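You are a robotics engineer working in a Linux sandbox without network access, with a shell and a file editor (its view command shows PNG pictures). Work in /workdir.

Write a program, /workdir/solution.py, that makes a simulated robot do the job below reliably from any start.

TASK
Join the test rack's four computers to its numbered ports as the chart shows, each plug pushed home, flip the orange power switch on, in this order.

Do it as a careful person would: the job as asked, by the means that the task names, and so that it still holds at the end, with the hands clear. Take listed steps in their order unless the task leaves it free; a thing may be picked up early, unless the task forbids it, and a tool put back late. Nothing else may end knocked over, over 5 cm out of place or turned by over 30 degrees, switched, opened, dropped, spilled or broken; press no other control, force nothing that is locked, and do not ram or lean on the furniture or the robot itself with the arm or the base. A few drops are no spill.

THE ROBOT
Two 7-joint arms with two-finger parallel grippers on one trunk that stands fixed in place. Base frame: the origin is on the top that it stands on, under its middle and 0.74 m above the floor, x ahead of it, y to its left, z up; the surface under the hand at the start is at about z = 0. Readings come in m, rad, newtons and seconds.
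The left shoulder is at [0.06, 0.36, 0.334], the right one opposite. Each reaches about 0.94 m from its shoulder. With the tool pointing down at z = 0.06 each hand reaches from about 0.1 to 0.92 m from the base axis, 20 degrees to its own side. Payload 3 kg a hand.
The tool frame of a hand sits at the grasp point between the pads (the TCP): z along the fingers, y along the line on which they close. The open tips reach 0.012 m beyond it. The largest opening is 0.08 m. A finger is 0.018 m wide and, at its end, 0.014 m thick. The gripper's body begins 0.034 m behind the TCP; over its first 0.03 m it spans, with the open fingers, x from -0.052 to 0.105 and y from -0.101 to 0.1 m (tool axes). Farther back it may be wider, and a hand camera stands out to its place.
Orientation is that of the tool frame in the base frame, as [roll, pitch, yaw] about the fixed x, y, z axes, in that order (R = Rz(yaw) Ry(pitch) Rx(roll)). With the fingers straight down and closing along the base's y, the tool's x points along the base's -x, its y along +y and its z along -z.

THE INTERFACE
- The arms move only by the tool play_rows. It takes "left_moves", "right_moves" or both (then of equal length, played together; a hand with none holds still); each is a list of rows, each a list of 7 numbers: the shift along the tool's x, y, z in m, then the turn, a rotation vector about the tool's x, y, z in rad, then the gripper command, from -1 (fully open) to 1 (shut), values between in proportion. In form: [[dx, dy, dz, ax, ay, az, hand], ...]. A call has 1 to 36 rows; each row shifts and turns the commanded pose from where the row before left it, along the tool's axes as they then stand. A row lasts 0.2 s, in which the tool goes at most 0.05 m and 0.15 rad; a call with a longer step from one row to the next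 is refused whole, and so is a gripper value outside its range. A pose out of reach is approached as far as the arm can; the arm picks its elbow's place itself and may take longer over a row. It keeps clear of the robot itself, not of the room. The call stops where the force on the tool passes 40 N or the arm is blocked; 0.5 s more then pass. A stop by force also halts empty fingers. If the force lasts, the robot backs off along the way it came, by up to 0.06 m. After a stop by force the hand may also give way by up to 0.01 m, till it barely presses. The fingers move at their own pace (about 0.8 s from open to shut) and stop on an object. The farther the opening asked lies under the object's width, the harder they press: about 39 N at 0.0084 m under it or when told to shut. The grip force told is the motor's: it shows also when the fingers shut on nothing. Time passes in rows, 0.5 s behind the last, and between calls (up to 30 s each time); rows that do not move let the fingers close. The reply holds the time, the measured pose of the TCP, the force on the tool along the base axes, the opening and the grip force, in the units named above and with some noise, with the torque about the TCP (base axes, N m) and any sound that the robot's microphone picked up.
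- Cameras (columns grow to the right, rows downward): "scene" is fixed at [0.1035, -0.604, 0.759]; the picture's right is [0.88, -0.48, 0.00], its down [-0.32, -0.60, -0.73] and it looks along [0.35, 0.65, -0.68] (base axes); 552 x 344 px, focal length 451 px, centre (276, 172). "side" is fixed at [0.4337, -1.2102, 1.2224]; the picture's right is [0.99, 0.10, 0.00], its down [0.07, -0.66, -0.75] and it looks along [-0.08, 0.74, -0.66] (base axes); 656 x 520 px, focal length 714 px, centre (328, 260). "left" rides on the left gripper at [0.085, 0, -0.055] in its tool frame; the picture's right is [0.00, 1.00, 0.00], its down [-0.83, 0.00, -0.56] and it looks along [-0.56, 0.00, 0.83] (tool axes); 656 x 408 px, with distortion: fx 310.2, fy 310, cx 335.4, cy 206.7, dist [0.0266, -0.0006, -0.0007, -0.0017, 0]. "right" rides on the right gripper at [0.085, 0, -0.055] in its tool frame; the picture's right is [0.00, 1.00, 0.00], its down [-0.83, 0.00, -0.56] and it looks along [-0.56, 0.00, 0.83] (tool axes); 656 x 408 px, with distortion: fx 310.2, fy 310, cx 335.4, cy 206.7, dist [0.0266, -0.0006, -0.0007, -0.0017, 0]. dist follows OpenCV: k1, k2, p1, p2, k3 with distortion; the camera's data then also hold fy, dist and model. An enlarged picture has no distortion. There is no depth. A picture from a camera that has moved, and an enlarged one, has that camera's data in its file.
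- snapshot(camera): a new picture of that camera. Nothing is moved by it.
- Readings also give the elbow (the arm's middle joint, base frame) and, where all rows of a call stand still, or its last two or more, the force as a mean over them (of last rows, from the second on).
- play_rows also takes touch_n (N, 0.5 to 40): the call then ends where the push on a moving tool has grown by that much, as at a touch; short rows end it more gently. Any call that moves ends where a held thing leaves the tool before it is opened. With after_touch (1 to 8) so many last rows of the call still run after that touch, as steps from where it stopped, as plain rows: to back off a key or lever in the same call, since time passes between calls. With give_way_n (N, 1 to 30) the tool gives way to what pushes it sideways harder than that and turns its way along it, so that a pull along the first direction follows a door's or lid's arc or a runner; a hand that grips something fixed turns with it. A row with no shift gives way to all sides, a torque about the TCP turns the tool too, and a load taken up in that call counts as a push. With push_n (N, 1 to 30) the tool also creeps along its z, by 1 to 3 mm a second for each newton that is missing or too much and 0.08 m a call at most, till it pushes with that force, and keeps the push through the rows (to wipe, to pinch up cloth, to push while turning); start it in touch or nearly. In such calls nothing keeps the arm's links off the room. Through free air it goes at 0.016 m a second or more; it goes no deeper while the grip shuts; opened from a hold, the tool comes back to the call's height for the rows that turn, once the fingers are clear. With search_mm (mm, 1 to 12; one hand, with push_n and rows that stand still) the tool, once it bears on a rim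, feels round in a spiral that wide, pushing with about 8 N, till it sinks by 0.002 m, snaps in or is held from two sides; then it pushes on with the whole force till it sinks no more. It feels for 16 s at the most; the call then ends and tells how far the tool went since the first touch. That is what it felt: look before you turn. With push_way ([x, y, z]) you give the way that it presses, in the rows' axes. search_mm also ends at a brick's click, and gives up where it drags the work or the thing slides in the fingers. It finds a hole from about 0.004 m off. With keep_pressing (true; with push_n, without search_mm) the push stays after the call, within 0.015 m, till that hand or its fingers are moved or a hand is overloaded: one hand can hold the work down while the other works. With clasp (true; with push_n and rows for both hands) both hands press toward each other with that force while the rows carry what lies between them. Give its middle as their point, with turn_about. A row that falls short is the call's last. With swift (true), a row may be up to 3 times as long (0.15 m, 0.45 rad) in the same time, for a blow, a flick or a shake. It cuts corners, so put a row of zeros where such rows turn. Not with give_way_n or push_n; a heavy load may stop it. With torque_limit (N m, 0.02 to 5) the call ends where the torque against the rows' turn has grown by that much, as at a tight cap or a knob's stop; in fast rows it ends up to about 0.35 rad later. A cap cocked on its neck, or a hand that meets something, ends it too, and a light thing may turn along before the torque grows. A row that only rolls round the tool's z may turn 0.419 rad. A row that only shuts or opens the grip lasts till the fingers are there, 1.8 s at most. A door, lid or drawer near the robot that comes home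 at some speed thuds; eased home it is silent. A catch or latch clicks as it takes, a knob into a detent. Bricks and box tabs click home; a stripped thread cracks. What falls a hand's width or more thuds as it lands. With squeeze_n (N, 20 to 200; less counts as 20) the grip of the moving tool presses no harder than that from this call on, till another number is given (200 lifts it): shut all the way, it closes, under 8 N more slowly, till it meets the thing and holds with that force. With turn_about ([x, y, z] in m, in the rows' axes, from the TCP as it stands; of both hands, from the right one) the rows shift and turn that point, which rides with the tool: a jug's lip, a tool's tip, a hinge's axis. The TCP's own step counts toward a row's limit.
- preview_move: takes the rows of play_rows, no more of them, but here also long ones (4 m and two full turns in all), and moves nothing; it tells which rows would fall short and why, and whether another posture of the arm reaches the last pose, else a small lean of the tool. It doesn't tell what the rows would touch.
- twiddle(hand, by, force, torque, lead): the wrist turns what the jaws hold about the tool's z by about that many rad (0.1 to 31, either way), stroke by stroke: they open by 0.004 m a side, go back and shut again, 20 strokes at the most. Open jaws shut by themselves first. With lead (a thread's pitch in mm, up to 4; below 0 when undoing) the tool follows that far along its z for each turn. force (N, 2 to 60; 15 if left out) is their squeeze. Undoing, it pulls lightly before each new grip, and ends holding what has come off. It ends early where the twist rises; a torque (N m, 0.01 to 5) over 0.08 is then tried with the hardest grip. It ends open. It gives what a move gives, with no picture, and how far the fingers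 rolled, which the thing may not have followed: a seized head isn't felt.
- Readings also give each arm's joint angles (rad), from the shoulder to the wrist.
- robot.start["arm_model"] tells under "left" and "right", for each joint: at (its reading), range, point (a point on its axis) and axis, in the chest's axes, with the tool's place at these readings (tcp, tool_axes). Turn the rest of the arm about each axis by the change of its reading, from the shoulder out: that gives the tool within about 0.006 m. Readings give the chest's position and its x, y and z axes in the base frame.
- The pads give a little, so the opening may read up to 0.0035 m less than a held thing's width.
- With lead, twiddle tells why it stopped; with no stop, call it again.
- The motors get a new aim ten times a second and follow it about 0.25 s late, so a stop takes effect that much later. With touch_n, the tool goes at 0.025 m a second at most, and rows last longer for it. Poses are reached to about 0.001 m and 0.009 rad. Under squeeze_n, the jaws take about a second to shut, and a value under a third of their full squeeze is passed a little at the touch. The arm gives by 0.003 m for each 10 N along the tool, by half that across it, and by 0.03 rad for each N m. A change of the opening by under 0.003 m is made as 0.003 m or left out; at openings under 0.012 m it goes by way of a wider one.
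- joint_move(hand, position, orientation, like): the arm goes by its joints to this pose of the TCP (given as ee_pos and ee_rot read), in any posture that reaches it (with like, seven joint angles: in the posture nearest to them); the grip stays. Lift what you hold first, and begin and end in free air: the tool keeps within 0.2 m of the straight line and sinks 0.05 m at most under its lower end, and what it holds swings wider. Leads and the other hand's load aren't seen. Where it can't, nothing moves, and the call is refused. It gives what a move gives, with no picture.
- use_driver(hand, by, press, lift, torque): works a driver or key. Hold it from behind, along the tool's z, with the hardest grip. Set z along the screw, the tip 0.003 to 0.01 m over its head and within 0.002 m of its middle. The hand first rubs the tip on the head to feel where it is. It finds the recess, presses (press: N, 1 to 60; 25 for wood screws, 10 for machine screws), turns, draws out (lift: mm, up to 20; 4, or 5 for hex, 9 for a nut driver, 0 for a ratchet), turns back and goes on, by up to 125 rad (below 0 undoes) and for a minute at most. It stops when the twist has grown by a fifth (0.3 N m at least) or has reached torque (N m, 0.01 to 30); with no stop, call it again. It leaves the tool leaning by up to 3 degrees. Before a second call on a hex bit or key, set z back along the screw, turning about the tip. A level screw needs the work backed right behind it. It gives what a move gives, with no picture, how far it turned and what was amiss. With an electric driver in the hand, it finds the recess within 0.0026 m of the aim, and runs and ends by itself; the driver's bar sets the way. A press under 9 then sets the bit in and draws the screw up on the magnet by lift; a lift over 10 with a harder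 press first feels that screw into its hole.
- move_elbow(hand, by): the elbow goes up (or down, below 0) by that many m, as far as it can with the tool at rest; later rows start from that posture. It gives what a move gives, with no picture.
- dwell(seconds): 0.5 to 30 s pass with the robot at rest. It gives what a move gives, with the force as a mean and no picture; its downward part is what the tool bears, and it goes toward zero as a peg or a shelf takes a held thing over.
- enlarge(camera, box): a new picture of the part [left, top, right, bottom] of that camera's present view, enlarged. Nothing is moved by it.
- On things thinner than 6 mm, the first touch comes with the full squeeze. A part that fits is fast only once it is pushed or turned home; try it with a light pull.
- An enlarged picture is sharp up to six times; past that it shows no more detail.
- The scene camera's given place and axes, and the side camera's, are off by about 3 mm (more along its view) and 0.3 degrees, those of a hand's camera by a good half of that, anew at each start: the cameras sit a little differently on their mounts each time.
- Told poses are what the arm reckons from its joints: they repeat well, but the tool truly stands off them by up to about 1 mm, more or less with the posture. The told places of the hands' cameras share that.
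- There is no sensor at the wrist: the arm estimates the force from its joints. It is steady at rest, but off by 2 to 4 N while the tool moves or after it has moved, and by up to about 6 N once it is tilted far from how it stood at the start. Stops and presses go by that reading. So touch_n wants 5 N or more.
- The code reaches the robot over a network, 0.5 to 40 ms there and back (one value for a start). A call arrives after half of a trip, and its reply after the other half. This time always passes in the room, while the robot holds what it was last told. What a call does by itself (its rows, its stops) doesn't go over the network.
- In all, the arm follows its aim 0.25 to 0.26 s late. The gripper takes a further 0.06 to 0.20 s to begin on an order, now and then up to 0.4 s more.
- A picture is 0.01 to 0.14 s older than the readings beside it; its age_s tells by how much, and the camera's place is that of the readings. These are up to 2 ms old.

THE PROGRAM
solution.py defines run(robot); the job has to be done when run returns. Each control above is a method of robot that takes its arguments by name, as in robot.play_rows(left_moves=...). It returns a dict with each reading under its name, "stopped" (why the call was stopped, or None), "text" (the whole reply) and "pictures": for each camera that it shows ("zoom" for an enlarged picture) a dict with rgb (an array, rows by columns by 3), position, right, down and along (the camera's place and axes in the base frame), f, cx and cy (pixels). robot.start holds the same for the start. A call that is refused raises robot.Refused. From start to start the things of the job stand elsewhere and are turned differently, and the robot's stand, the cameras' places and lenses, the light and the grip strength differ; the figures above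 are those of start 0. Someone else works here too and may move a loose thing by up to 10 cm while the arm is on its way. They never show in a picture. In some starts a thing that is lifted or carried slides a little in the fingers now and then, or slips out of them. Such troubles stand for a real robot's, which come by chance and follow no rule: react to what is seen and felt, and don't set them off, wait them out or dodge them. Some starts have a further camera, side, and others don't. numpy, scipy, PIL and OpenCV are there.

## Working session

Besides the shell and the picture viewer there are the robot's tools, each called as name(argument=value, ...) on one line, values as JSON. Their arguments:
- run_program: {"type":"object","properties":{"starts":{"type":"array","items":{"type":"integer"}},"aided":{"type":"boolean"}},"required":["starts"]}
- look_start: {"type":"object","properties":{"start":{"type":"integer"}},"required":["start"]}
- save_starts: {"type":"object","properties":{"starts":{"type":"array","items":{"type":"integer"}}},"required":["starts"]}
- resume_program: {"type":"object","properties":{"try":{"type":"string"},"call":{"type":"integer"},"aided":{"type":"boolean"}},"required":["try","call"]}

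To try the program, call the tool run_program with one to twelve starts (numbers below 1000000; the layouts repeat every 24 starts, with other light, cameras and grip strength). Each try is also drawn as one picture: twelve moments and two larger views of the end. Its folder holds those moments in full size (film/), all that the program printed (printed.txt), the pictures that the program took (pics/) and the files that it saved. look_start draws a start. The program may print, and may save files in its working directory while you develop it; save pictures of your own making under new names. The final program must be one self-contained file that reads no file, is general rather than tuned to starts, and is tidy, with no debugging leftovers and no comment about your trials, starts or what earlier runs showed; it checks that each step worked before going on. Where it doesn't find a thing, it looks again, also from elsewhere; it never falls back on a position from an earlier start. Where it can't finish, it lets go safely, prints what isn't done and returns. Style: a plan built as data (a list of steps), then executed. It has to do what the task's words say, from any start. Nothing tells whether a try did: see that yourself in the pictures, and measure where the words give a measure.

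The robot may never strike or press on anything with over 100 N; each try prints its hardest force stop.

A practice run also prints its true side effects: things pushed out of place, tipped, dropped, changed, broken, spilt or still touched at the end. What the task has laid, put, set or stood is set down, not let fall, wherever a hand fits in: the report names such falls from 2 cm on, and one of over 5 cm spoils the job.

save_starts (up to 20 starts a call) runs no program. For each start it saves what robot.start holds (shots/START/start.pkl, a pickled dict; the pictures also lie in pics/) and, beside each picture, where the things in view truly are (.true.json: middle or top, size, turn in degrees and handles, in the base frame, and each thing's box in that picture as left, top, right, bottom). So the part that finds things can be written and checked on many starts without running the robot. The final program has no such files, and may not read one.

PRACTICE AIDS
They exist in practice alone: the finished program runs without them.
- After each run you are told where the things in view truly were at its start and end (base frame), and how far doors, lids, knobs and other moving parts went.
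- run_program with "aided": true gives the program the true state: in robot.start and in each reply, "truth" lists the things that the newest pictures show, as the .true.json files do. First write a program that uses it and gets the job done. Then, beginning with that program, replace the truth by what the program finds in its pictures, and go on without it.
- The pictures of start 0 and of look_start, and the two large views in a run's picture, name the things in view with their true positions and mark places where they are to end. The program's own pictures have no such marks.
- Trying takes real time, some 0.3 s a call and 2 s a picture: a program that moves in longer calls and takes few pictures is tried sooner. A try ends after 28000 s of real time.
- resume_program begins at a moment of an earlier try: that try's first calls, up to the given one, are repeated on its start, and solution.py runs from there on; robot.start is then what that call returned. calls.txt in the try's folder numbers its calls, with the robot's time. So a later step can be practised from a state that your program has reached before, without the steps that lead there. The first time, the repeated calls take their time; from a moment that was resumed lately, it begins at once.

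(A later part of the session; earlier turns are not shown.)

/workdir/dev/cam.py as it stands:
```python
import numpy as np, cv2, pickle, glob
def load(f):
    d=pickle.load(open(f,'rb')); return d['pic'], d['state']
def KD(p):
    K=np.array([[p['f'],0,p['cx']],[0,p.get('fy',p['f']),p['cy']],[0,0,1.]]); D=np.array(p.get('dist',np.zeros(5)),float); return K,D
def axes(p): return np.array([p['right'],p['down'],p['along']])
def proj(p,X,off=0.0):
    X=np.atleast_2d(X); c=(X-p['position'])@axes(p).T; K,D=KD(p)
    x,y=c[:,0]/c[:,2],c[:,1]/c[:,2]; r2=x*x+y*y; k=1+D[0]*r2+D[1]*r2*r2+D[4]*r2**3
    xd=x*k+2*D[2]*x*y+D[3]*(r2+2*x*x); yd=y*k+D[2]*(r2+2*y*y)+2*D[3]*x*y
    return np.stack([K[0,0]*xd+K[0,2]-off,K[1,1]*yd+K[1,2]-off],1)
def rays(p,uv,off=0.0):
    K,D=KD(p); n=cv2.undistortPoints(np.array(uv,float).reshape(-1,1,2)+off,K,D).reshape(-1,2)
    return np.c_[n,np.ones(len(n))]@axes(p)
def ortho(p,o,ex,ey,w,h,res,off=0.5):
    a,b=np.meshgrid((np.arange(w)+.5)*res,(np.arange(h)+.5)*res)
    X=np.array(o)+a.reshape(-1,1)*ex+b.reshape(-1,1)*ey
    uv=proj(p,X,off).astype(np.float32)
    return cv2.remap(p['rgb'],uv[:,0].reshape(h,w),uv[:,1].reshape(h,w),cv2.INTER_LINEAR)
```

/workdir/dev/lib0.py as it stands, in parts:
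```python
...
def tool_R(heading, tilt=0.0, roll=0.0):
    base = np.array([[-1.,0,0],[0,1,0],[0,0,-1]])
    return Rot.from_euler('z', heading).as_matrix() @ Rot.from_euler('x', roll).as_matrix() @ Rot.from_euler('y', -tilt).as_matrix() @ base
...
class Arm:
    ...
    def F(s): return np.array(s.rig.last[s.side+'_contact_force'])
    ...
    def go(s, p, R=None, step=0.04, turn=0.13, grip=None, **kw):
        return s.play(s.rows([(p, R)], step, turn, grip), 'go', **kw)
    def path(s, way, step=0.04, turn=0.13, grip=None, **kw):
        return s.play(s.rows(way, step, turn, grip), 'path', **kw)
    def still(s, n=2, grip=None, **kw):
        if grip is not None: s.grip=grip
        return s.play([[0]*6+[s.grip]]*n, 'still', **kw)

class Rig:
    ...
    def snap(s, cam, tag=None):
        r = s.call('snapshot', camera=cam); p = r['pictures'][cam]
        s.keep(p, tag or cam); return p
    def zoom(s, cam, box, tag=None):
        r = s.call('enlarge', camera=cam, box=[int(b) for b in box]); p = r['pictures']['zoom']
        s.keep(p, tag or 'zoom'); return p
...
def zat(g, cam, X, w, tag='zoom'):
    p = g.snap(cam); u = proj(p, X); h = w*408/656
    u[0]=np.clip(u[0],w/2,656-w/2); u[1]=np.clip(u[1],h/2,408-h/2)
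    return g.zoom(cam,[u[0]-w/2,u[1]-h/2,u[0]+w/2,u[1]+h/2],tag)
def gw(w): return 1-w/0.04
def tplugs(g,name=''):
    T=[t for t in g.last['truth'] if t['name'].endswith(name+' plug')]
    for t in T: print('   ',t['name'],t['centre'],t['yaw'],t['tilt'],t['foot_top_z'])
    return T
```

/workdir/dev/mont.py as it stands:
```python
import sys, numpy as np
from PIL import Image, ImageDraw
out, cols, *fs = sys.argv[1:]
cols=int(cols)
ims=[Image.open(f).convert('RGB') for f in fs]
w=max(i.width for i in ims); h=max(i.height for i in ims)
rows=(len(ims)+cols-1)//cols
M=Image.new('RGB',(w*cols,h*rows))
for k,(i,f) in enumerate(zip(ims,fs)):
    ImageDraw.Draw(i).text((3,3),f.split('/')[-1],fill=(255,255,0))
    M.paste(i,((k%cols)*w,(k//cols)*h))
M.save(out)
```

View /workdir/tmp/a.png

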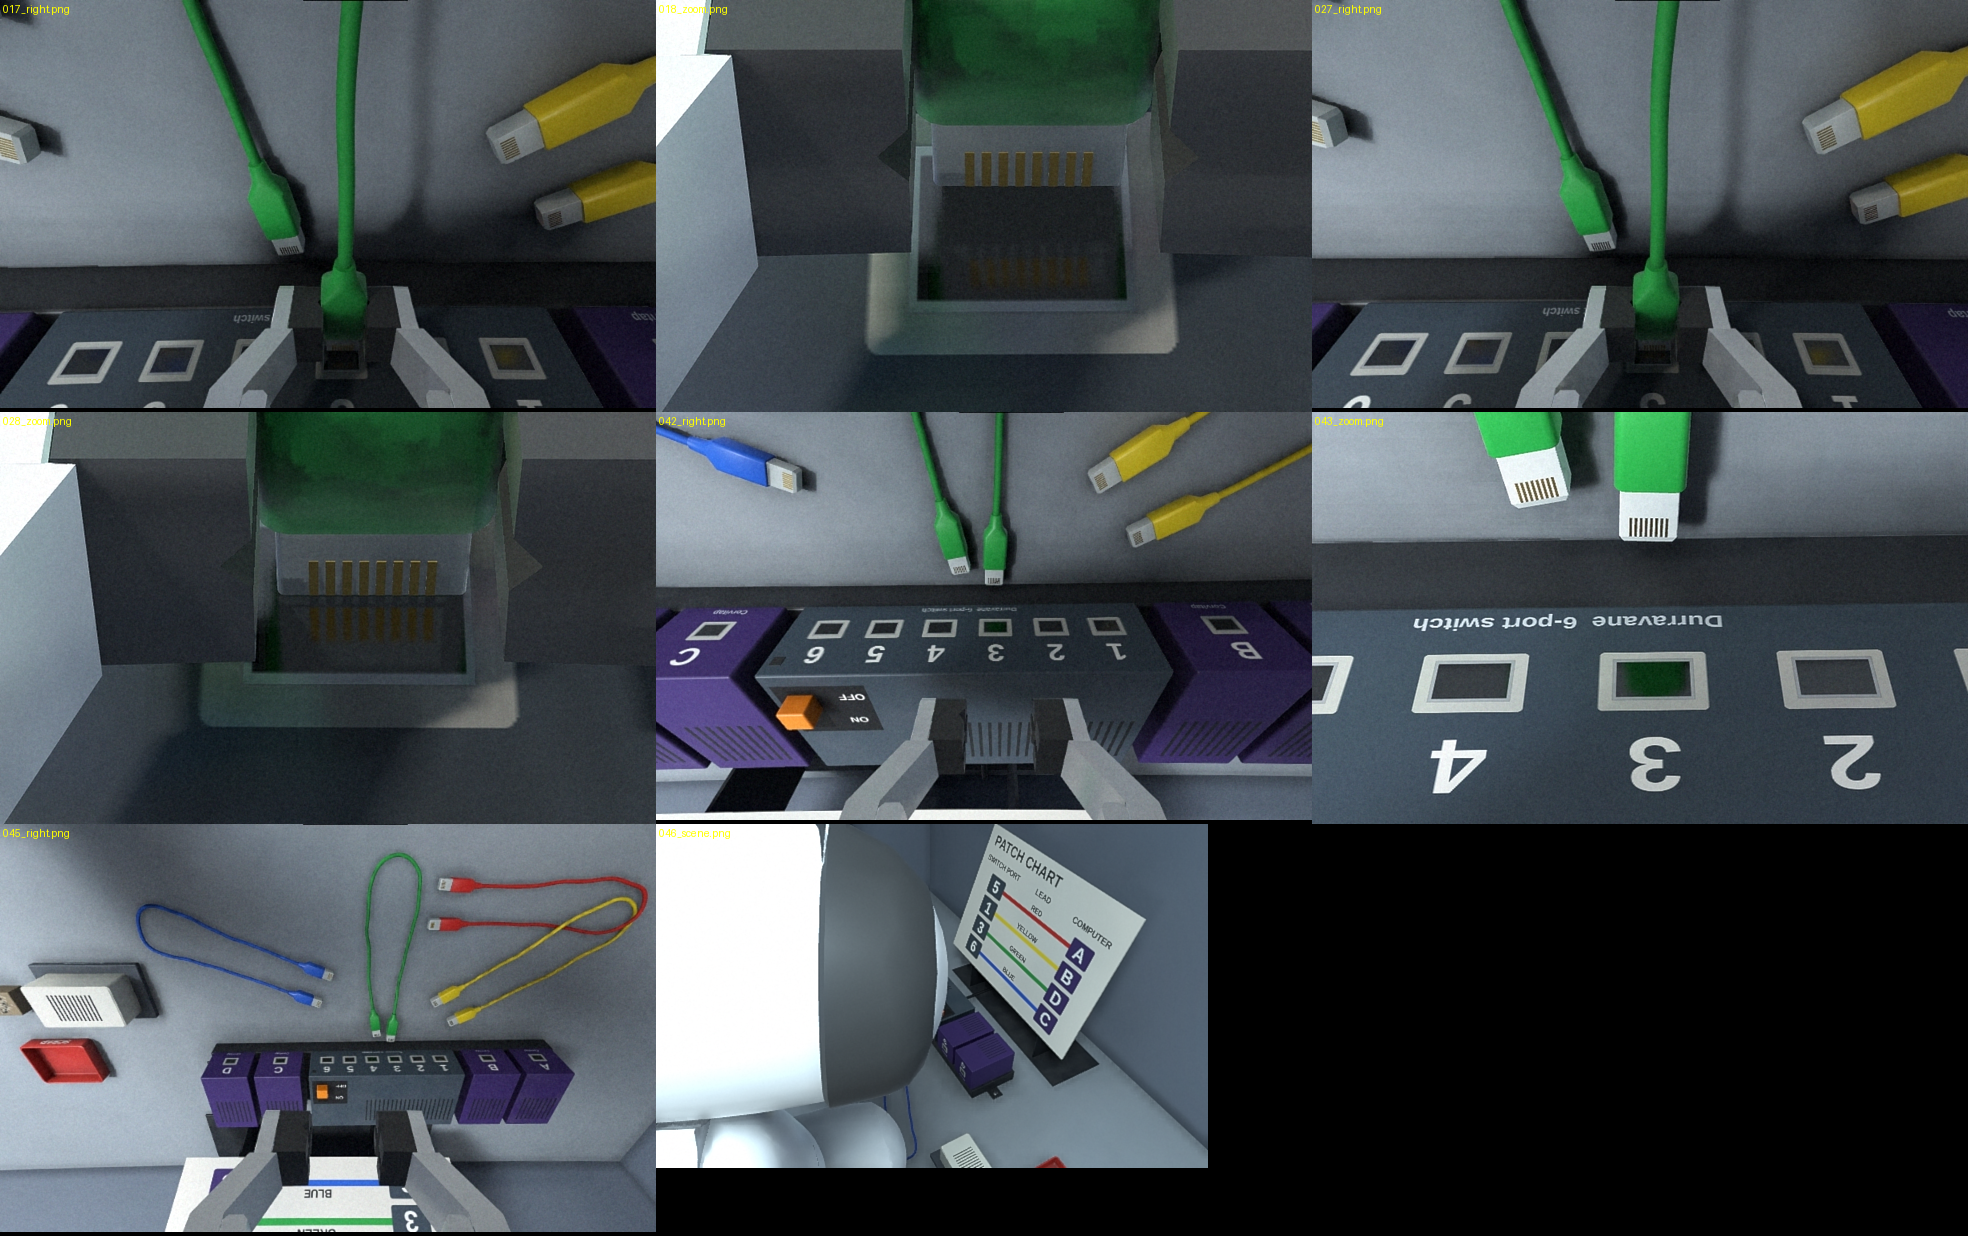

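```bash
cd /workdir/dev; cat > m4.py <<'EOF'
from cam import *
from scipy.spatial.transform import Rotation as Rot
fs=sorted(glob.glob('../runs/006_start0/k*.pkl')); print(fs)
p,s=load(fs[3])
print(s['right_ee_pos'],p['position'],p['f'],p['cx'],p['cy'])
R=Rot.from_euler('xyz',s['right_ee_rot']).as_matrix()
for name,uv in [('noseL',(277,183)),('noseR',(470,183)),('holeL',(250,260)),('holeR',(466,260)),('frameL',(200,315)),('frameR',(518,315)),('bootL',(262,120)),('bootR',(490,120))]:
    d=rays(p,[uv])[0]
    for x in (0.413,0.415):
        print(name,x,np.round(p['position']+d*(x-p['position'][0])/d[0],4),end='   ')
    print()
print([t for t in s['truth'] if 'green plug' in t['name']])
p,s=load(fs[2]);print([t for t in s['truth'] if 'green plug' in t['name']])
p,s=load(fs[0]);print([t for t in s['truth'] if 'green plug' in t['name']], s['right_ee_pos'])
EOF
python3 m4.py
```

```text
['../runs/006_start0/k000_right.pkl', '../runs/006_start0/k001_zoom.pkl', '../runs/006_start0/k002_right.pkl', '../runs/006_start0/k003_zoom.pkl', '../runs/006_start0/k004_right.pkl', '../runs/006_start0/k005_zoom.pkl', '../runs/006_start0/k006_right.pkl', '../runs/006_start0/k007_scene.pkl']
[0.3895, 0.0822, 0.0522] [0.2975 0.0818 0.097 ] 1856.5 329.6 -673.8
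noseL 0.413 [0.413  0.0791 0.0438]   noseL 0.415 [0.415  0.079  0.0428]   
noseR 0.413 [0.413  0.0911 0.0436]   noseR 0.415 [0.415  0.0912 0.0427]   
holeL 0.413 [0.413  0.0776 0.0484]   holeL 0.415 [0.415  0.0775 0.0476]   
holeR 0.413 [0.413  0.0906 0.0483]   holeR 0.415 [0.415  0.0907 0.0474]   
frameL 0.413 [0.413  0.0747 0.0516]   frameL 0.415 [0.415  0.0746 0.0508]   
frameR 0.413 [0.413  0.0935 0.0514]   frameR 0.415 [0.415  0.0937 0.0506]   
bootL 0.413 [0.413  0.078  0.0397]   bootL 0.415 [0.415  0.0779 0.0387]   
bootR 0.413 [0.413  0.0926 0.0396]   bootR 0.415 [0.415  0.0927 0.0386]   
[{'name': 'green plug', 'centre': [0.392, 0.082, 0.044], 'size': [0.014, 0.012, 0.047], 'yaw': -90.0, 'tilt': 89, 'foot_top_z': [0.038, 0.051]}, {'name': 'green plug', 'centre': [0.379, 0.056, 0.006], 'size': [0.014, 0.012, 0.047], 'yaw': -80.0, 'tilt': 90, 'foot_top_z': [0.0, 0.012]}]
[{'name': 'green plug', 'centre': [0.392, 0.082, 0.044], 'size': [0.014, 0.012, 0.047], 'yaw': -90.0, 'tilt': 89, 'foot_top_z': [0.038, 0.051]}, {'name': 'green plug', 'centre': [0.379, 0.056, 0.006], 'size': [0.014, 0.012, 0.047], 'yaw': -80.0, 'tilt': 90, 'foot_top_z': [0.0, 0.012]}]
[{'name': 'green plug', 'centre': [0.387, 0.082, 0.044], 'size': [0.014, 0.012, 0.047], 'yaw': -91.0, 'tilt': 90, 'foot_top_z': [0.038, 0.05]}, {'name': 'green plug', 'centre': [0.377, 0.056, 0.006], 'size': [0.014, 0.012, 0.047], 'yaw': -80.0, 'tilt': 90, 'foot_top_z': [0.0, 0.012]}] [0.3853, 0.0821, 0.0515]
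```

```bash
cd /workdir/dev; cat > e5.py <<'EOF'
TILT=0.12
def pick(g,A,t):
    h=np.radians(t['yaw']+90); c=np.array(t['centre']); d=np.array([np.cos(h),np.sin(h),0])
    p=c-0.002*d; p[2]=0.013
    A.path([(p+[0,0,0.12],tool_R(h,TILT)),(p+[0,0,0.015],None)],grip=gw(0.034))
    A.go(p,tool_R(h,TILT),step=0.005)
    A.still(1,grip=1)
    A.go(p+[0,0,0.05],tool_R(h,TILT),step=0.02)
def insert(g,A,y):
    A.go([0.37,y,0.06],tool_R(0,TILT),step=0.025)
    A.go([0.385,y,0.0485+0.0075],tool_R(0,TILT),step=0.02)
    zat(g,A.side,A.p+[0.02,0,-0.005],110)
    for i in range(14):
        r=A.go([0.388+0.002*i,y,0.0485+0.0075],tool_R(0,TILT),step=0.002)
        if A.F[0]<-25: break
    zat(g,A.side,A.p+[0.02,0,-0.005],110); tplugs(g,'green')
    for i in range(8):
        r=A.go(A.cp-[0.002,0,0],None,step=0.002)
        if A.F[0]>6: break
    A.go(A.cp+[0.002,0,0])
    A.still(1,grip=gw(0.022))
    A.go(A.p+[-0.0,0,0.08])
    zat(g,A.side,[0.40,y,0.044],200)
def run(robot):
    g = Rig(robot); L, R = g.L, g.Rr
    L.go([0.38,0.45,0.42], tool_R(0))
    R.go([0.40,-0.15,0.40], tool_R(0))
    R.go([0.33,-0.08,0.25], tool_R(0)); 
    L.go([0.33,0.22,0.3], tool_R(-np.pi/2,0.9)); g.snap('left'); zat(g,'side',R.p+[0,0,0.05],160)
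    L.go([0.35,0.3,0.35], tool_R(-np.pi/2,0.3))
    T=[t for t in robot.start['truth'] if t['name']=='green plug']; T.sort(key=lambda t:t['centre'][0])
    pick(g,R,T[0])
    p=R.cp.copy()
    for z in (0.15,0.2,0.25,0.3,0.38,0.2,0.06):
        R.go([p[0],p[1],z],None,step=0.02); g.zoom('side',[170,170,450,400]); tplugs(g,'green')
    L.go([0.38,0.45,0.42], tool_R(0))
    insert(g,R,0.082)
    R.go([0.22,0.0,0.33], tool_R(0)); g.snap('right'); tplugs(g,'green')
EOF
cat lib0.py e5.py > ../solution.py
```

```text
(no output)
```

run_program(starts=[0], aided=true)

```text
start 0: the program ran to its end; ended at 61 s after 62 calls; force stops 0; side effects: none; picture: runs/007_start0/film.png
truly, at the start (base frame, m): red patch lead middle [0.223, 0.264, 0.003]; red plug middle [0.197, 0.14, 0.006], turned 176.0 degrees; red plug middle [0.24, 0.135, 0.006], turned 179.0 degrees; yellow patch lead middle [0.282, 0.273, 0.004]; yellow plug middle [0.336, 0.154, 0.006], turned -146.0 degrees; yellow plug middle [0.37, 0.183, 0.006], turned -150.0 degrees; green patch lead middle [0.185, -0.142, 0.003]; green plug middle [0.184, -0.013, 0.006], turned -9.0 degrees; green plug middle [0.227, -0.021, 0.006], turned -9.0 degrees; blue patch lead middle [0.27, -0.153, 0.003]; blue plug middle [0.297, -0.027, 0.006], turned -22.0 degrees; blue plug middle [0.338, -0.044, 0.006], turned -22.0 degrees; orange power switch middle [0.436, -0.021, 0.089], slid to 0.0 (shut 0.0, open 0.016); patch chart middle [0.644, -0.033, 0.187], turned -91.0 degrees; air station hood middle [0.325, -0.32, 0.032], turned -90.0 degrees; scrap tray middle [0.44, -0.412, 0.011], turned -90.0 degrees
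truly, at the end (base frame, m): red patch lead middle [0.223, 0.264, 0.003]; red plug middle [0.197, 0.14, 0.006], turned 176.0 degrees; red plug middle [0.24, 0.135, 0.006], turned 179.0 degrees; yellow patch lead middle [0.282, 0.273, 0.004]; yellow plug middle [0.336, 0.154, 0.006], turned -146.0 degrees; yellow plug middle [0.37, 0.183, 0.006], turned -150.0 degrees; green patch lead middle [0.278, 0.061, 0.013]; green plug middle [0.404, 0.082, 0.048], turned -90.0 degrees; green plug middle [0.386, 0.099, 0.006], turned -55.0 degrees; blue patch lead middle [0.27, -0.153, 0.003]; blue plug middle [0.297, -0.027, 0.006], turned -22.0 degrees; blue plug middle [0.338, -0.044, 0.006], turned -22.0 degrees; orange power switch middle [0.436, -0.021, 0.089], slid to 0.0 (shut 0.0, open 0.016); air station hood middle [0.325, -0.32, 0.032], turned -90.0 degrees
truly, parts that move: orange power switch slides from 0 (shut) to 16 (open) mm: 0 at the start, 0 to 0 on the way, 0 at the end
 115 N', 'stops so far: 2']
    green plug [0.405, 0.082, 0.048] -90.0 90 [0.042, 0.054]
    green plug [0.385, 0.099, 0.006] -55.0 90 [0.0, 0.012]
r go [0.4027 0.0817 0.0554] err [-9.3 -0.3 -0.6] rot [ 0.007 -0.006 -0.008] F [-24.6  -7.4   4.4] w 0.0131 t 49.1  ['hardest press of base, trunk or arm so far: 115 N', 'stops so far: 2']
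r go [0.4026 0.0817 0.0554] err [-7.4 -0.3 -0.6] rot [ 0.006 -0.005 -0.008] F [-18.8  -6.4   3.2] w 0.0131 t 50.0  ['hardest press of base, trunk or arm so far: 115 N', 'stops so far: 2']
r go [0.4026 0.0817 0.0554] err [-5.4 -0.3 -0.6] rot [ 0.004 -0.003 -0.008] F [-14.9  -4.5   2.2] w 0.0131 t 51.0  ['hardest press of base, trunk or arm so far: 115 N', 'stops so far: 2']
r go [0.4026 0.0817 0.0554] err [-3.4 -0.3 -0.6] rot [ 0.002 -0.001 -0.006] F [-9.2 -3.2  0.9] w 0.0131 t 51.9  ['hardest press of base, trunk or arm so far: 115 N', 'stops so far: 2']
r go [0.4025 0.0817 0.0553] err [-1.5 -0.3 -0.7] rot [ 0.     0.    -0.006] F [-3.9 -2.  -0.7] w 0.0131 t 52.8  ['hardest press of base, trunk or arm so far: 115 N', 'stops so far: 2']
r go [0.4024 0.0817 0.0553] err [ 0.4 -0.3 -0.7] rot [-0.002  0.002 -0.004] F [ 2.  -2.4 -2.3] w 0.0131 t 53.8  ['hardest press of base, trunk or arm so far: 115 N', 'stops so far: 2']
r go [0.4023 0.0817 0.0553] err [ 2.3 -0.3 -0.7] rot [-0.004  0.002 -0.002] F [ 5.3 -1.2 -3.2] w 0.0131 t 54.7  ['hardest press of base, trunk or arm so far: 115 N', 'stops so far: 2']
r go [0.4021 0.0817 0.0552] err [ 4.1 -0.3 -0.8] rot [-0.004  0.005  0.001] F [ 8.4 -3.1 -1.4] w 0.0131 t 55.6  ['hardest press of base, trunk or arm so far: 115 N', 'stops so far: 2']
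r go [0.4021 0.0817 0.0553] err [ 2.1 -0.3 -0.7] rot [-0.004  0.002 -0.002] F [ 5.5 -0.7 -3.4] w 0.0131 t 56.4  ['hardest press of base, trunk or arm so far: 115 N', 'stops so far: 2']
r still [0.4021 0.0817 0.0552] err [ 2.1 -0.3 -0.8] rot [-0.002  0.002 -0.002] F [-0.6 -1.9  0.1] w 0.0221 t 57.9  ['hardest press of base, trunk or arm so far: 115 N', 'stops so far: 2']
r go [0.4015 0.0814 0.1351] err [-0.6 -0.3 -0.1] rot [-0.002  0.004 -0.004] F [0.9 0.  0. ] w 0.0221 t 58.9  ['hardest press of base, trunk or arm so far: 115 N', 'stops so far: 2']
r go [ 0.2205 -0.0005  0.33  ] err [ 0.5 -0.5  0. ] rot [-0.007  0.003 -0.004] F [ 1.6 -1.1  0.8] w 0.0221 t 60.9  ['hardest press of base, trunk or arm so far: 115 N', 'stops so far: 2']
    green plug [0.404, 0.082, 0.048] -90.0 90 [0.042, 0.054]
    green plug [0.386, 0.099, 0.006] -55.0 90 [0.0, 0.012]
```

```bash
cd /workdir/runs/007_start0; head -c 5000 printed.txt; cd pics; python3 /workdir/dev/mont.py /workdir/tmp/a.png 4 $(ls *.png | grep -v ^000)
```

```text
l go [0.38   0.4495 0.4194] err [ 0.  -0.5 -0.6] rot [ 0.002  0.002 -0.002] F [0.6 1.4 0.1] w 0.08 t 1.9  
r go [ 0.3996 -0.1502  0.4008] err [-0.4 -0.2  0.8] rot [ 0.002  0.003 -0.001] F [ 2.5 -1.1  1.5] w 0.08 t 3.2  
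r go [ 0.33   -0.0799  0.2501] err [0.  0.1 0.1] rot [ 0.002  0.    -0.002] F [ 2.4 -2.6  2.6] w 0.08 t 4.8  
l go [0.3491 0.3085 0.3435] err [19.1 88.5 43.5] rot [-0.269 -0.266 -0.555] F [0.8 0.6 1.3] w 0.08 t 8.4 stopped in row 11 (left hand): the arm was blocked (forearm on something outside); the commanded pose is now the measured one ['the left forearm leant on something, up to 125 N', 'hardest press of base, trunk or arm so far: 115 N', 'stops so far: 1', 'stopped in row 11 (left hand): the arm was blocked (forearm on something outside); the commanded pose is now the measured one']
l go [0.3498 0.3054 0.347 ] err [-0.2  5.4 -3. ] rot [ 0.145 -0.041 -0.294] F [0.4 0.9 1.4] w 0.08 t 10.8 stopped in row 5 (left hand): the arm was blocked (forearm on something outside); the commanded pose is now the measured one ['the left forearm leant on something, up to 24 N', 'hardest press of base, trunk or arm so far: 115 N', 'stops so far: 2', 'stopped in row 5 (left hand): the arm was blocked (forearm on something outside); the commanded pose is now the measured one']
r path [ 0.1837 -0.0152  0.0289] err [ 0.  -0.2  0.9] rot [ 0.001 -0.001 -0.002] F [-1.  -2.3  2.7] w 0.0338 t 14.1  ['hardest press of base, trunk or arm so far: 115 N', 'stops so far: 2']
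r go [ 0.1834 -0.0148  0.0133] err [-0.3  0.2  0.3] rot [-0.001 -0.     0.   ] F [ 1.2 -1.9  1.5] w 0.0338 t 15.2  ['hardest press of base, trunk or arm so far: 115 N', 'stops so far: 2']
r still [ 0.1834 -0.0148  0.0133] err [-0.3  0.2  0.3] rot [-0.001 -0.    -0.002] F [-0.1 -2.   0.7] w 0.0131 t 16.4  ['hardest press of base, trunk or arm so far: 115 N', 'stops so far: 2']
r go [ 0.1837 -0.0153  0.0632] err [ 0.  -0.3  0.2] rot [-0.001 -0.    -0.002] F [ 1.4 -1.5 -0.1] w 0.0131 t 17.5  ['hardest press of base, trunk or arm so far: 115 N', 'stops so far: 2']
r go [ 0.1832 -0.0151  0.1503] err [-0.5 -0.1  0.3] rot [ 0.002  0.003 -0.001] F [ 0.6 -1.4 -0.9] w 0.0131 t 19.0  ['hardest press of base, trunk or arm so far: 115 N', 'stops so far: 2']
    green plug [0.184, -0.013, 0.143] -10.0 90 [0.137, 0.149]
    green plug [0.231, -0.02, 0.009] -13.0 90 [0.0, 0.017]
r go [ 0.1832 -0.0152  0.2002] err [-0.5 -0.2  0.2] rot [0.002 0.003 0.001] F [ 2.7 -2.2 -1.9] w 0.0131 t 20.2  ['hardest press of base, trunk or arm so far: 115 N', 'stops so far: 2']
    green plug [0.183, -0.013, 0.193] -10.0 90 [0.187, 0.199]
    green plug [0.241, -0.02, 0.007] -53.0 90 [0.0, 0.014]
r go [ 0.1836 -0.0156  0.2502] err [-0.1 -0.6  0.2] rot [-0.003 -0.003  0.002] F [ 1.  -1.1 -1.2] w 0.0131 t 21.4  ['hardest press of base, trunk or arm so far: 115 N', 'stops so far: 2']
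    green plug [0.183, -0.014, 0.244] -10.0 90 [0.237, 0.25]
    green plug [0.241, -0.019, 0.008] -113.0 84 [-0.001, 0.017]
r go [ 0.1836 -0.0151  0.3004] err [-0.1 -0.1  0.4] rot [-0.002 -0.001  0.002] F [ 0.8 -2.3 -1.2] w 0.0131 t 22.5  ['hardest press of base, trunk or arm so far: 115 N', 'stops so far: 2']
    green plug [0.183, -0.013, 0.294] -10.0 90 [0.288, 0.3]
    green plug [0.242, -0.016, 0.014] -113.0 67 [-0.002, 0.03]
r go [ 0.1834 -0.0155  0.3799] err [-0.3 -0.5 -0.1] rot [-0.002 -0.001  0.003] F [ 0.9 -2.1 -0.7] w 0.0131 t 24.1  ['hardest press of base, trunk or arm so far: 115 N', 'stops so far: 2']
    green plug [0.183, -0.014, 0.373] -10.0 90 [0.367, 0.38]
    green plug [0.243, -0.009, 0.021] -123.0 42 [-0.001, 0.043]
r go [ 0.1831 -0.0147  0.1996] err [-0.6  0.3 -0.4] rot [-0.005 -0.003 -0.   ] F [-1.5 -2.1  1.3] w 0.0131 t 26.5  ['hardest press of base, trunk or arm so far: 115 N', 'stops so far: 2']
    green plug [0.183, -0.013, 0.193] -10.0 90 [0.187, 0.199]
    green plug [0.238, -0.019, 0.007] -58.0 90 [0.0, 0.014]
r go [ 0.1835 -0.015   0.0592] err [-0.2 -0.  -0.8] rot [-0.001  0.001 -0.005] F [ 1.8 -2.2  0. ] w 0.0131 t 28.7  ['hardest press of base, trunk or arm so far: 115 N', 'stops so far: 2']
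    green plug [0.185, -0.014, 0.052] -10.0 90 [0.046, 0.058]
    green plug [0.225, -0.017, 0.006] -28.0 90 [0.0, 0.012]
l go [0.3797 0.4506 0.4198] err [-0.3  0.6 -0.2] rot [-0.002 -0.002 -0.   ] F [1.5 0.9 0.4] w 0.08 t 31.4  ['hardest press of base, trunk or arm so far: 115 N', 'stops so far: 2']
r go [0.3697 0.0826 0.0593] err [-0.3  0.6 -0.7] rot [ 0.004  0.    -0.003] F [-0.6 -2.3  2.8] w 0.0131 t 34.2  ['hardest press of base, trunk or arm so far: 115 N', 'stops so far: 2']
r go [0.3847 0.0828 0.0552] err [-0.3  0.8 -0.8] rot [-0.001  0.002 -0.004] F [-0.6 -1.1  0.3] w 0.0131 t 34.9  ['hardest press of base, trunk or arm so far: 115 N', 'stops so far: 2']
r go [0.3872 0.0823 0.0551] err [-0.8  0.3 -0.9] rot [-0.002  0.002 -0.002] F [-2.2 -1.7  0.4] w 0.0131 t 35.9  ['hardest press of base, trunk or arm so far: 115 N', 'stops so far: 2']
r go [0.3898 0.0823 0.0553] err [-0.2 
```

View /workdir/tmp/a.png

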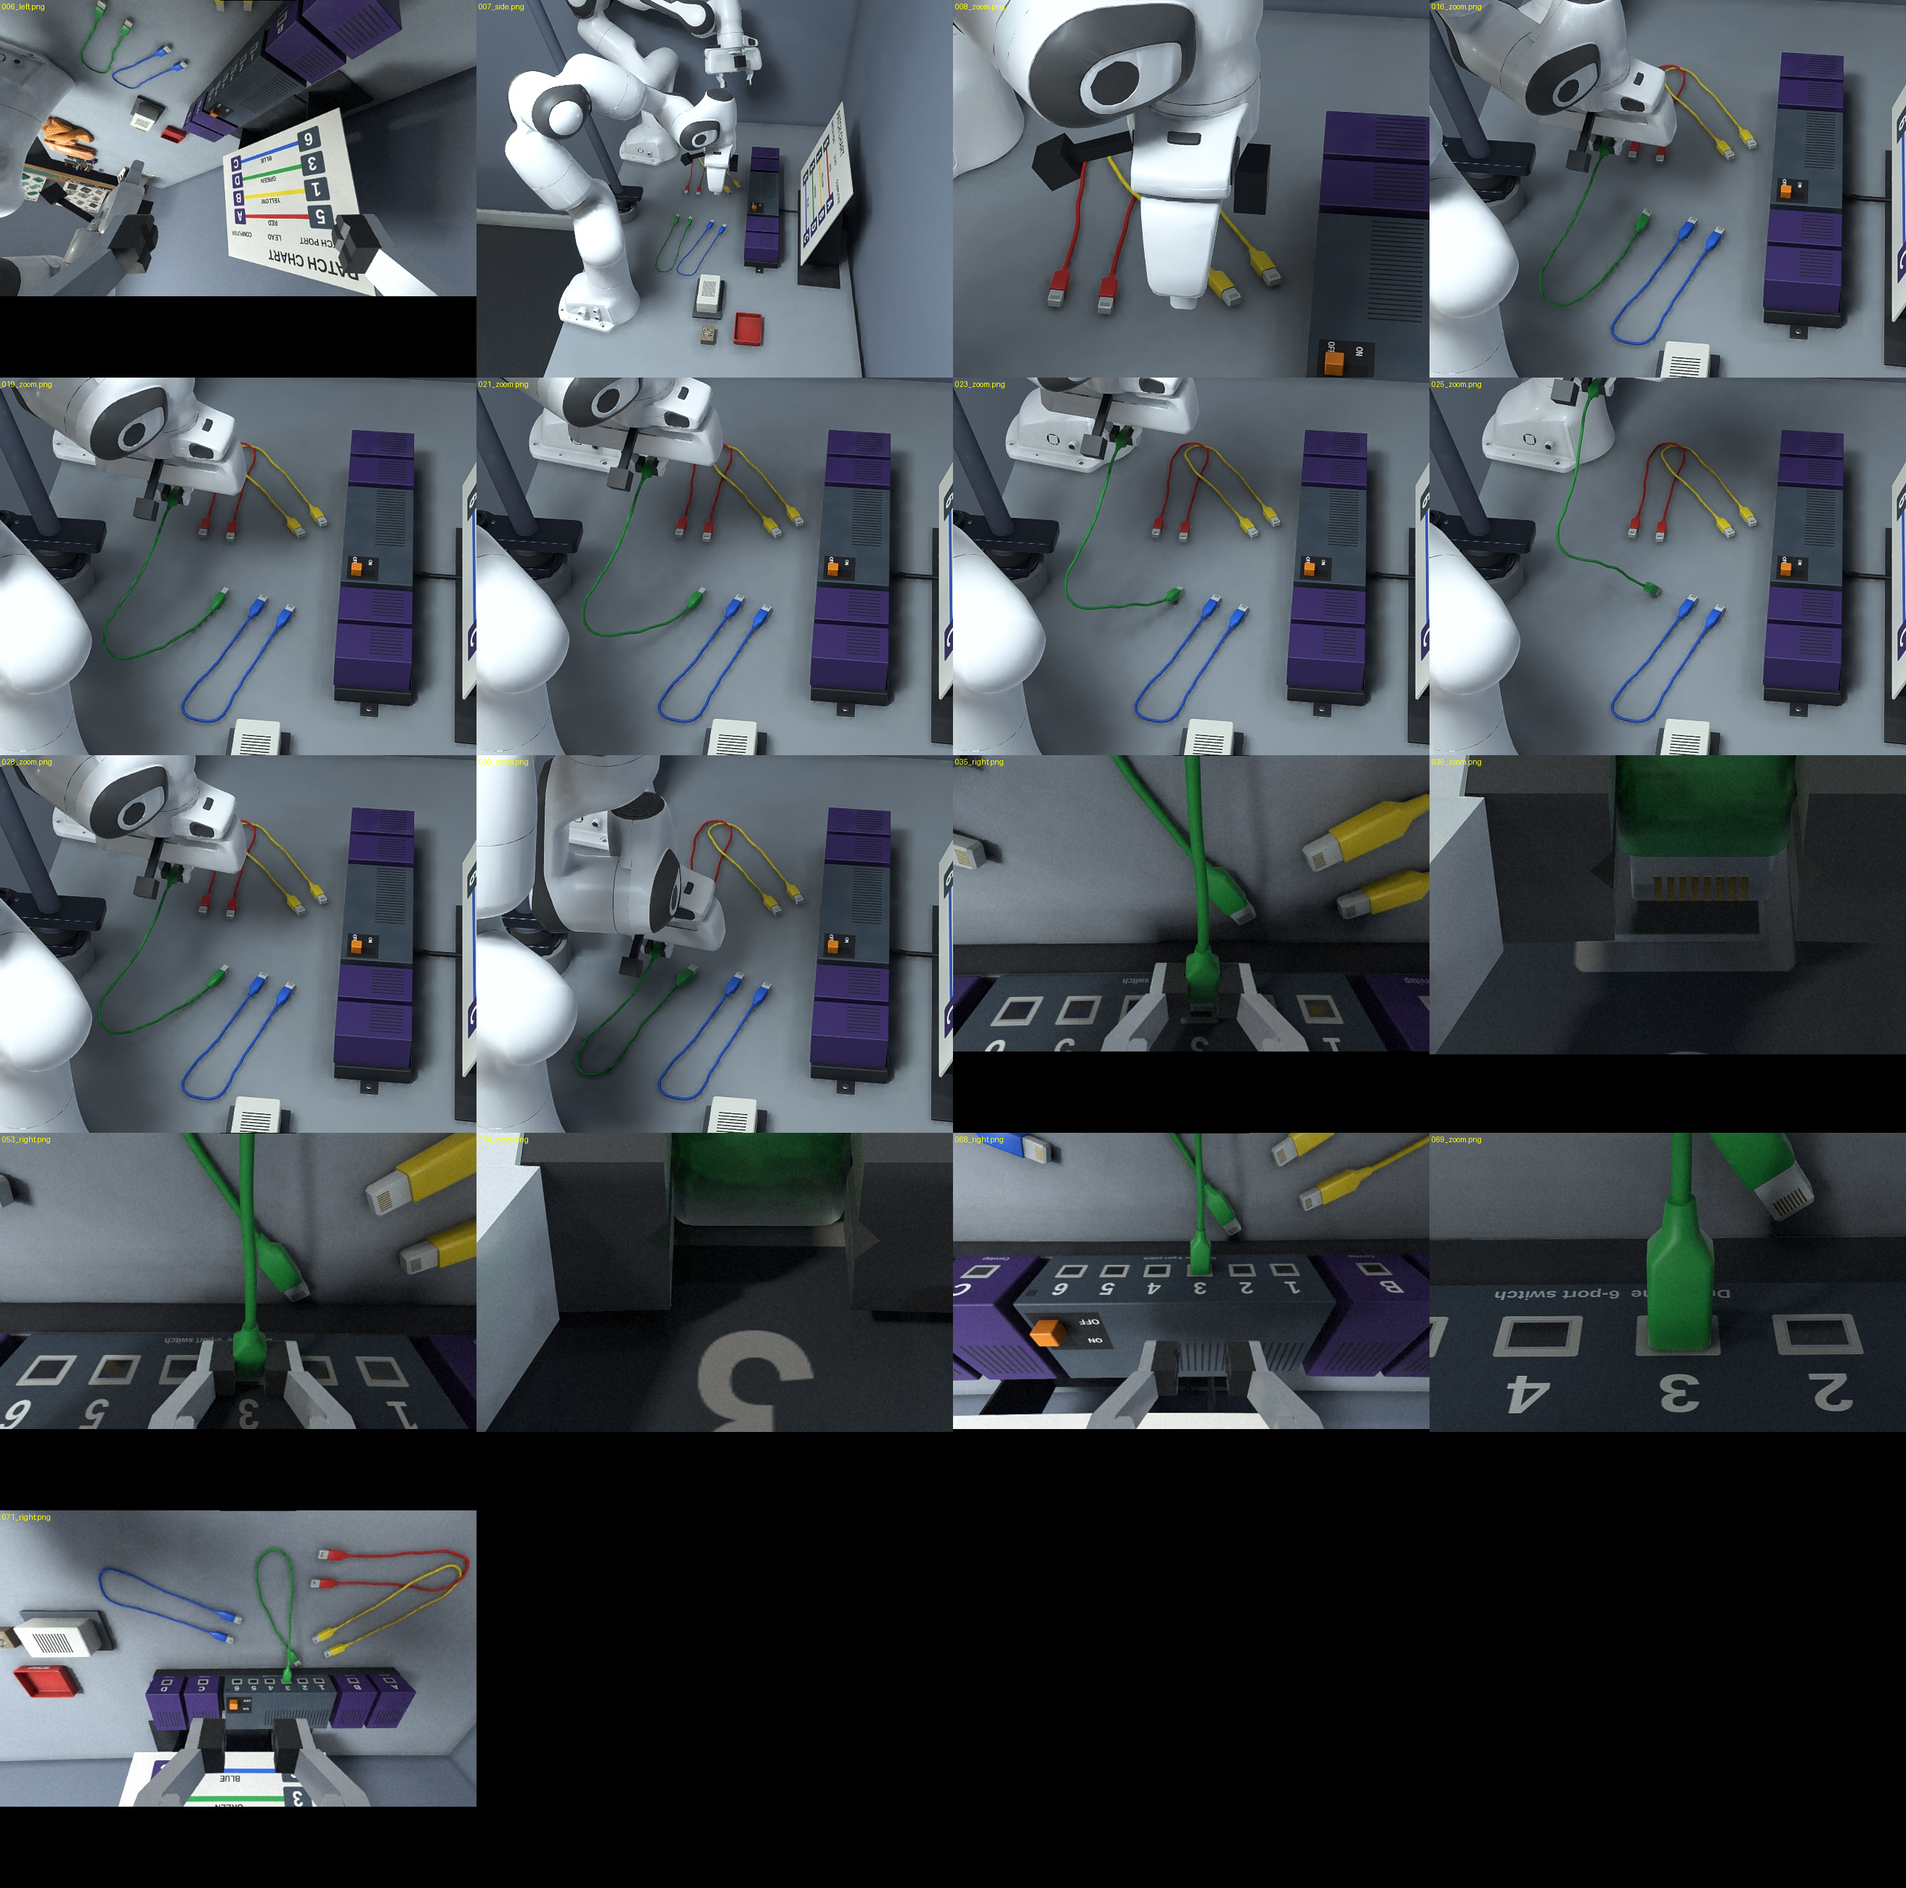

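```bash
cd /workdir/runs/007_start0; sed -e "s/'hardest press.*stops so far: 2'//" printed.txt | sed -n 33,52p; cd /workdir; python3 - <<'EOF'
import pickle,numpy as np,cv2,sys
sys.path.insert(0,'dev')
from cam import *
from PIL import Image
out=[]
for s in (1,6,9,13):
    d=pickle.load(open(f'shots/{s}/start.pkl','rb'))
    p=d['pictures']['side']
    im=ortho(p,[0.85,0.85,0],np.array([0,-1,0]),np.array([-1,0,0]),800,500,0.002)
    for y in np.arange(-0.7,0.81,0.1):
        for x in np.arange(-0.1,0.81,0.1):
            cv2.circle(im,(int((0.85-y)/0.002),int((0.85-x)/0.002)),3 if abs(x)<1e-6 or abs(y)<1e-6 else 1,(255,0,255),-1)
    out.append(im)
Image.fromarray(np.vstack([np.hstack(out[:2]),np.hstack(out[2:])])).save('tmp/a.png')
EOF
```

```text
r go [0.3847 0.0828 0.0552] err [-0.3  0.8 -0.8] rot [-0.001  0.002 -0.004] F [-0.6 -1.1  0.3] w 0.0131 t 34.9  []
r go [0.3872 0.0823 0.0551] err [-0.8  0.3 -0.9] rot [-0.002  0.002 -0.002] F [-2.2 -1.7  0.4] w 0.0131 t 35.9  []
r go [0.3898 0.0823 0.0553] err [-0.2  0.3 -0.7] rot [-0.002  0.002 -0.002] F [-0.4 -1.9  0.7] w 0.0131 t 36.9  []
r go [0.391  0.0819 0.055 ] err [-1.  -0.1 -1. ] rot [-0.001  0.002 -0.002] F [-3.2 -4.3  1.8] w 0.0131 t 37.8  []
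r go [0.3927 0.0815 0.0551] err [-1.3 -0.5 -0.9] rot [-0.001  0.001 -0.001] F [-5.4 -5.5  2. ] w 0.0131 t 38.7  []
r go [0.3937 0.0816 0.0554] err [-2.3 -0.4 -0.6] rot [ 0.002  0.001 -0.002] F [-7.8 -6.8  2.3] w 0.0131 t 39.6  []
r go [0.3961 0.0817 0.0552] err [-1.9 -0.3 -0.8] rot [ 0.002  0.001 -0.002] F [-6.8 -5.8  1.7] w 0.0131 t 40.6  []
r go [0.3966 0.0817 0.0552] err [-3.4 -0.3 -0.8] rot [ 0.002  0.001 -0.003] F [-9.  -4.9  3. ] w 0.0131 t 41.5  []
r go [0.3974 0.0816 0.0552] err [-4.6 -0.4 -0.8] rot [ 0.002 -0.001 -0.004] F [-12.4  -5.5   3.9] w 0.0131 t 42.5  []
r go [0.398  0.0815 0.0552] err [-6.  -0.5 -0.8] rot [ 0.004 -0.005 -0.005] F [-15.1  -5.9   3. ] w 0.0131 t 43.4  []
r go [0.402  0.0815 0.0551] err [-4.  -0.5 -0.9] rot [ 0.003 -0.003 -0.005] F [-9.8 -3.2  1.2] w 0.0131 t 44.3  ['heard: snap', ]
r go [0.4024 0.0816 0.0554] err [-5.6 -0.4 -0.6] rot [ 0.004 -0.003 -0.006] F [-14.9  -4.3   2.6] w 0.0131 t 45.3  []
r go [0.4025 0.0817 0.0554] err [-7.5 -0.3 -0.6] rot [ 0.006 -0.005 -0.006] F [-18.9  -6.1   3.5] w 0.0131 t 46.2  []
r go [0.4026 0.0817 0.0554] err [-9.4 -0.3 -0.6] rot [ 0.007 -0.006 -0.008] F [-24.7  -7.5   4.6] w 0.0131 t 47.1  []
r go [0.4027 0.0817 0.0554] err [-11.3  -0.3  -0.6] rot [ 0.007 -0.008 -0.01 ] F [-30.2  -8.7   6. ] w 0.0131 t 48.1  []
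    green plug [0.405, 0.082, 0.048] -90.0 90 [0.042, 0.054]
    green plug [0.385, 0.099, 0.006] -55.0 90 [0.0, 0.012]
r go [0.4027 0.0817 0.0554] err [-9.3 -0.3 -0.6] rot [ 0.007 -0.006 -0.008] F [-24.6  -7.4   4.4] w 0.0131 t 49.1  []
r go [0.4026 0.0817 0.0554] err [-7.4 -0.3 -0.6] rot [ 0.006 -0.005 -0.008] F [-18.8  -6.4   3.2] w 0.0131 t 50.0  []
r go [0.4026 0.0817 0.0554] err [-5.4 -0.3 -0.6] rot [ 0.004 -0.003 -0.008] F [-14.9  -4.5   2.2] w 0.0131 t 51.0  []
```

View /workdir/tmp/a.png

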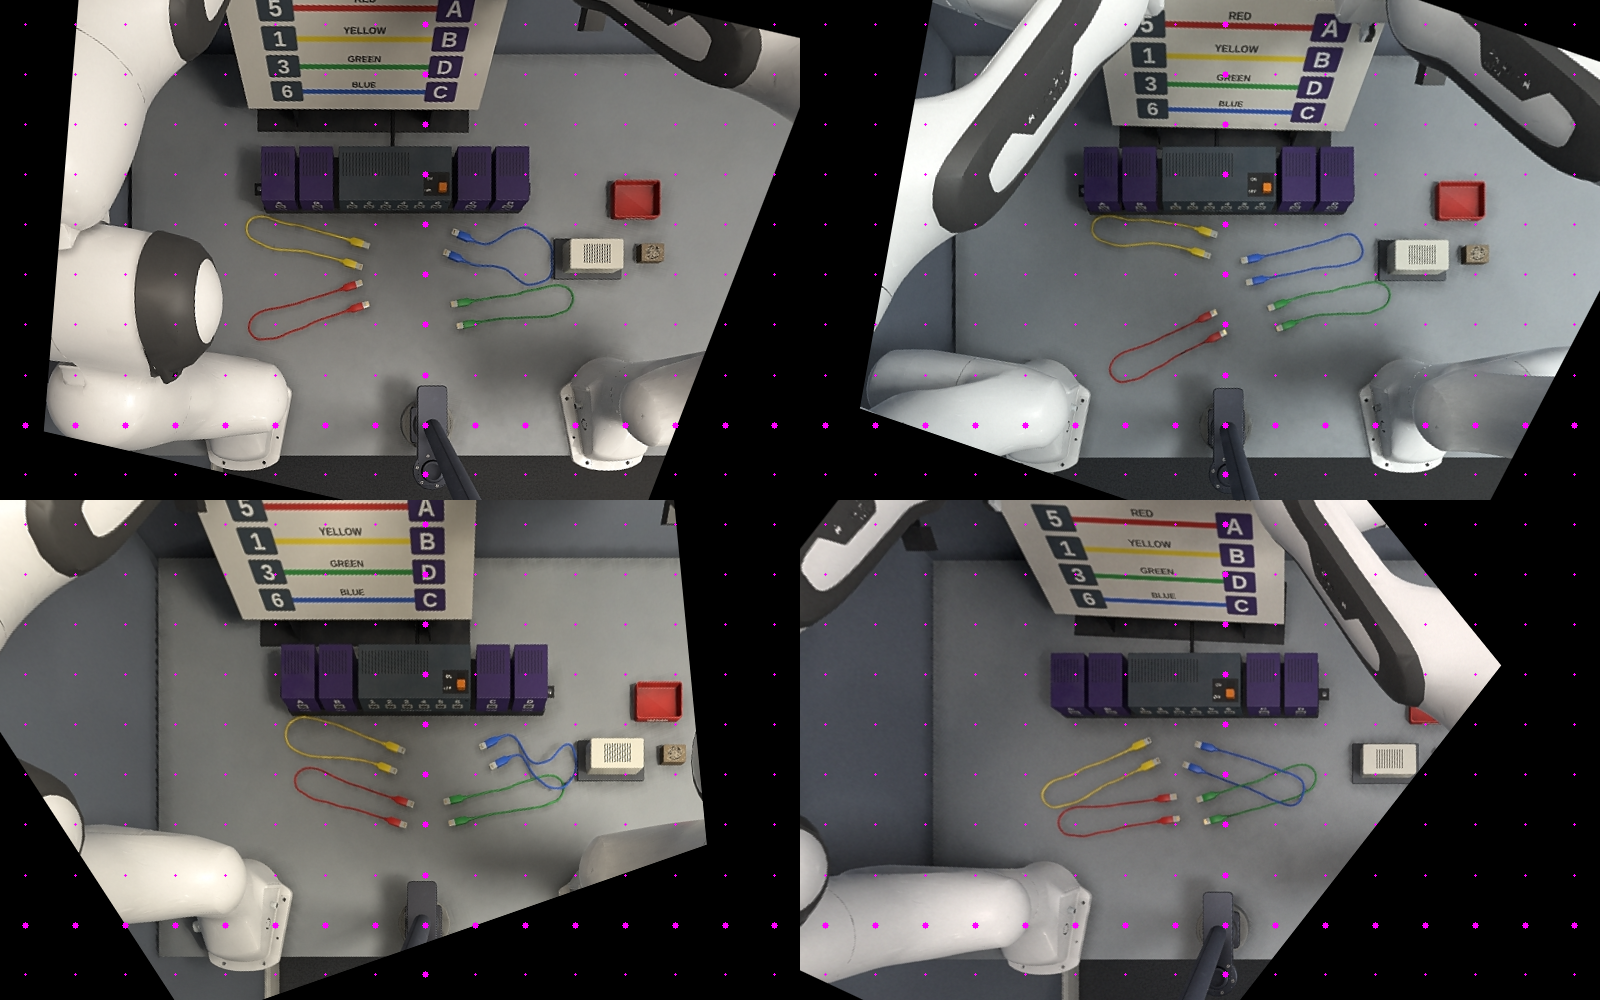

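```bash
cd /workdir/dev; cat > e6.py <<'EOF'
TILT=0.12
def pick(g,A,t):
    h=np.radians(t['yaw']+90); c=np.array(t['centre']); d=np.array([np.cos(h),np.sin(h),0])
    p=c-0.002*d; p[2]=0.013
    A.path([(p+[0,0,0.12],tool_R(h,TILT)),(p+[0,0,0.015],None)],grip=gw(0.034))
    A.go(p,tool_R(h,TILT),step=0.005)
    A.still(1,grip=1)
def insert(g,A,y):
    z=0.048+0.007
    A.go([0.385,y,z],tool_R(0,TILT),step=0.01)
    A.go([0.409,y,z],None,step=0.002)
    A.go(A.p,None)
    A.still(1,grip=gw(0.022))
    A.go(A.p+[-0.0,0,0.08])
def st(g):
    g.snap('right'); tplugs(g,'green')
def run(robot):
    g = Rig(robot); L, R = g.L, g.Rr
    L.go([0.40,0.36,0.42], tool_R(0))
    R.go([0.40,-0.15,0.40], tool_R(0))
    T=[t for t in robot.start['truth'] if t['name']=='green plug']; T.sort(key=lambda t:t['centre'][0])
    pick(g,R,T[0])
    R.go(R.cp+[0,0,0.02],None,step=0.01); st(g)
    R.go([0.33,-0.02,0.035],tool_R(0,TILT),step=0.02); st(g)
    R.go([0.36,0.082,0.035],tool_R(0,TILT),step=0.01); st(g)
    insert(g,R,0.082)
    R.go([0.25,0.05,0.25], tool_R(0,-0.2)); st(g)
EOF
cat lib0.py e6.py > ../solution.py; cat > top.py <<'EOF'
from cam import *
import sys
from PIL import Image
out=[]
for f in sys.argv[1:]:
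    p,s=load(f)
    im=ortho(p,[0.45,0.35,0.003],np.array([0,-1,0]),np.array([-1,0,0]),650,380,0.001)
    for y in np.arange(-0.3,0.36,0.05):
        for x in np.arange(0.1,0.46,0.05):
            big=abs(round(x*10)-x*10)<1e-6 and abs(round(y*10)-y*10)<1e-6
            cv2.circle(im,(int(round((0.35-y)/0.001)),int(round((0.45-x)/0.001))),(3 if abs(y)<1e-6 else 2) if big else 0,(255,0,255),-1)
    out.append(im)
while len(out)%2 and len(out)>1: out.append(out[0]*0)
Image.fromarray(out[0] if len(out)==1 else np.vstack([np.hstack(out[i:i+2]) for i in range(0,len(out),2)])).save('/workdir/tmp/a.png')
EOF
```

```text
(no output)
```

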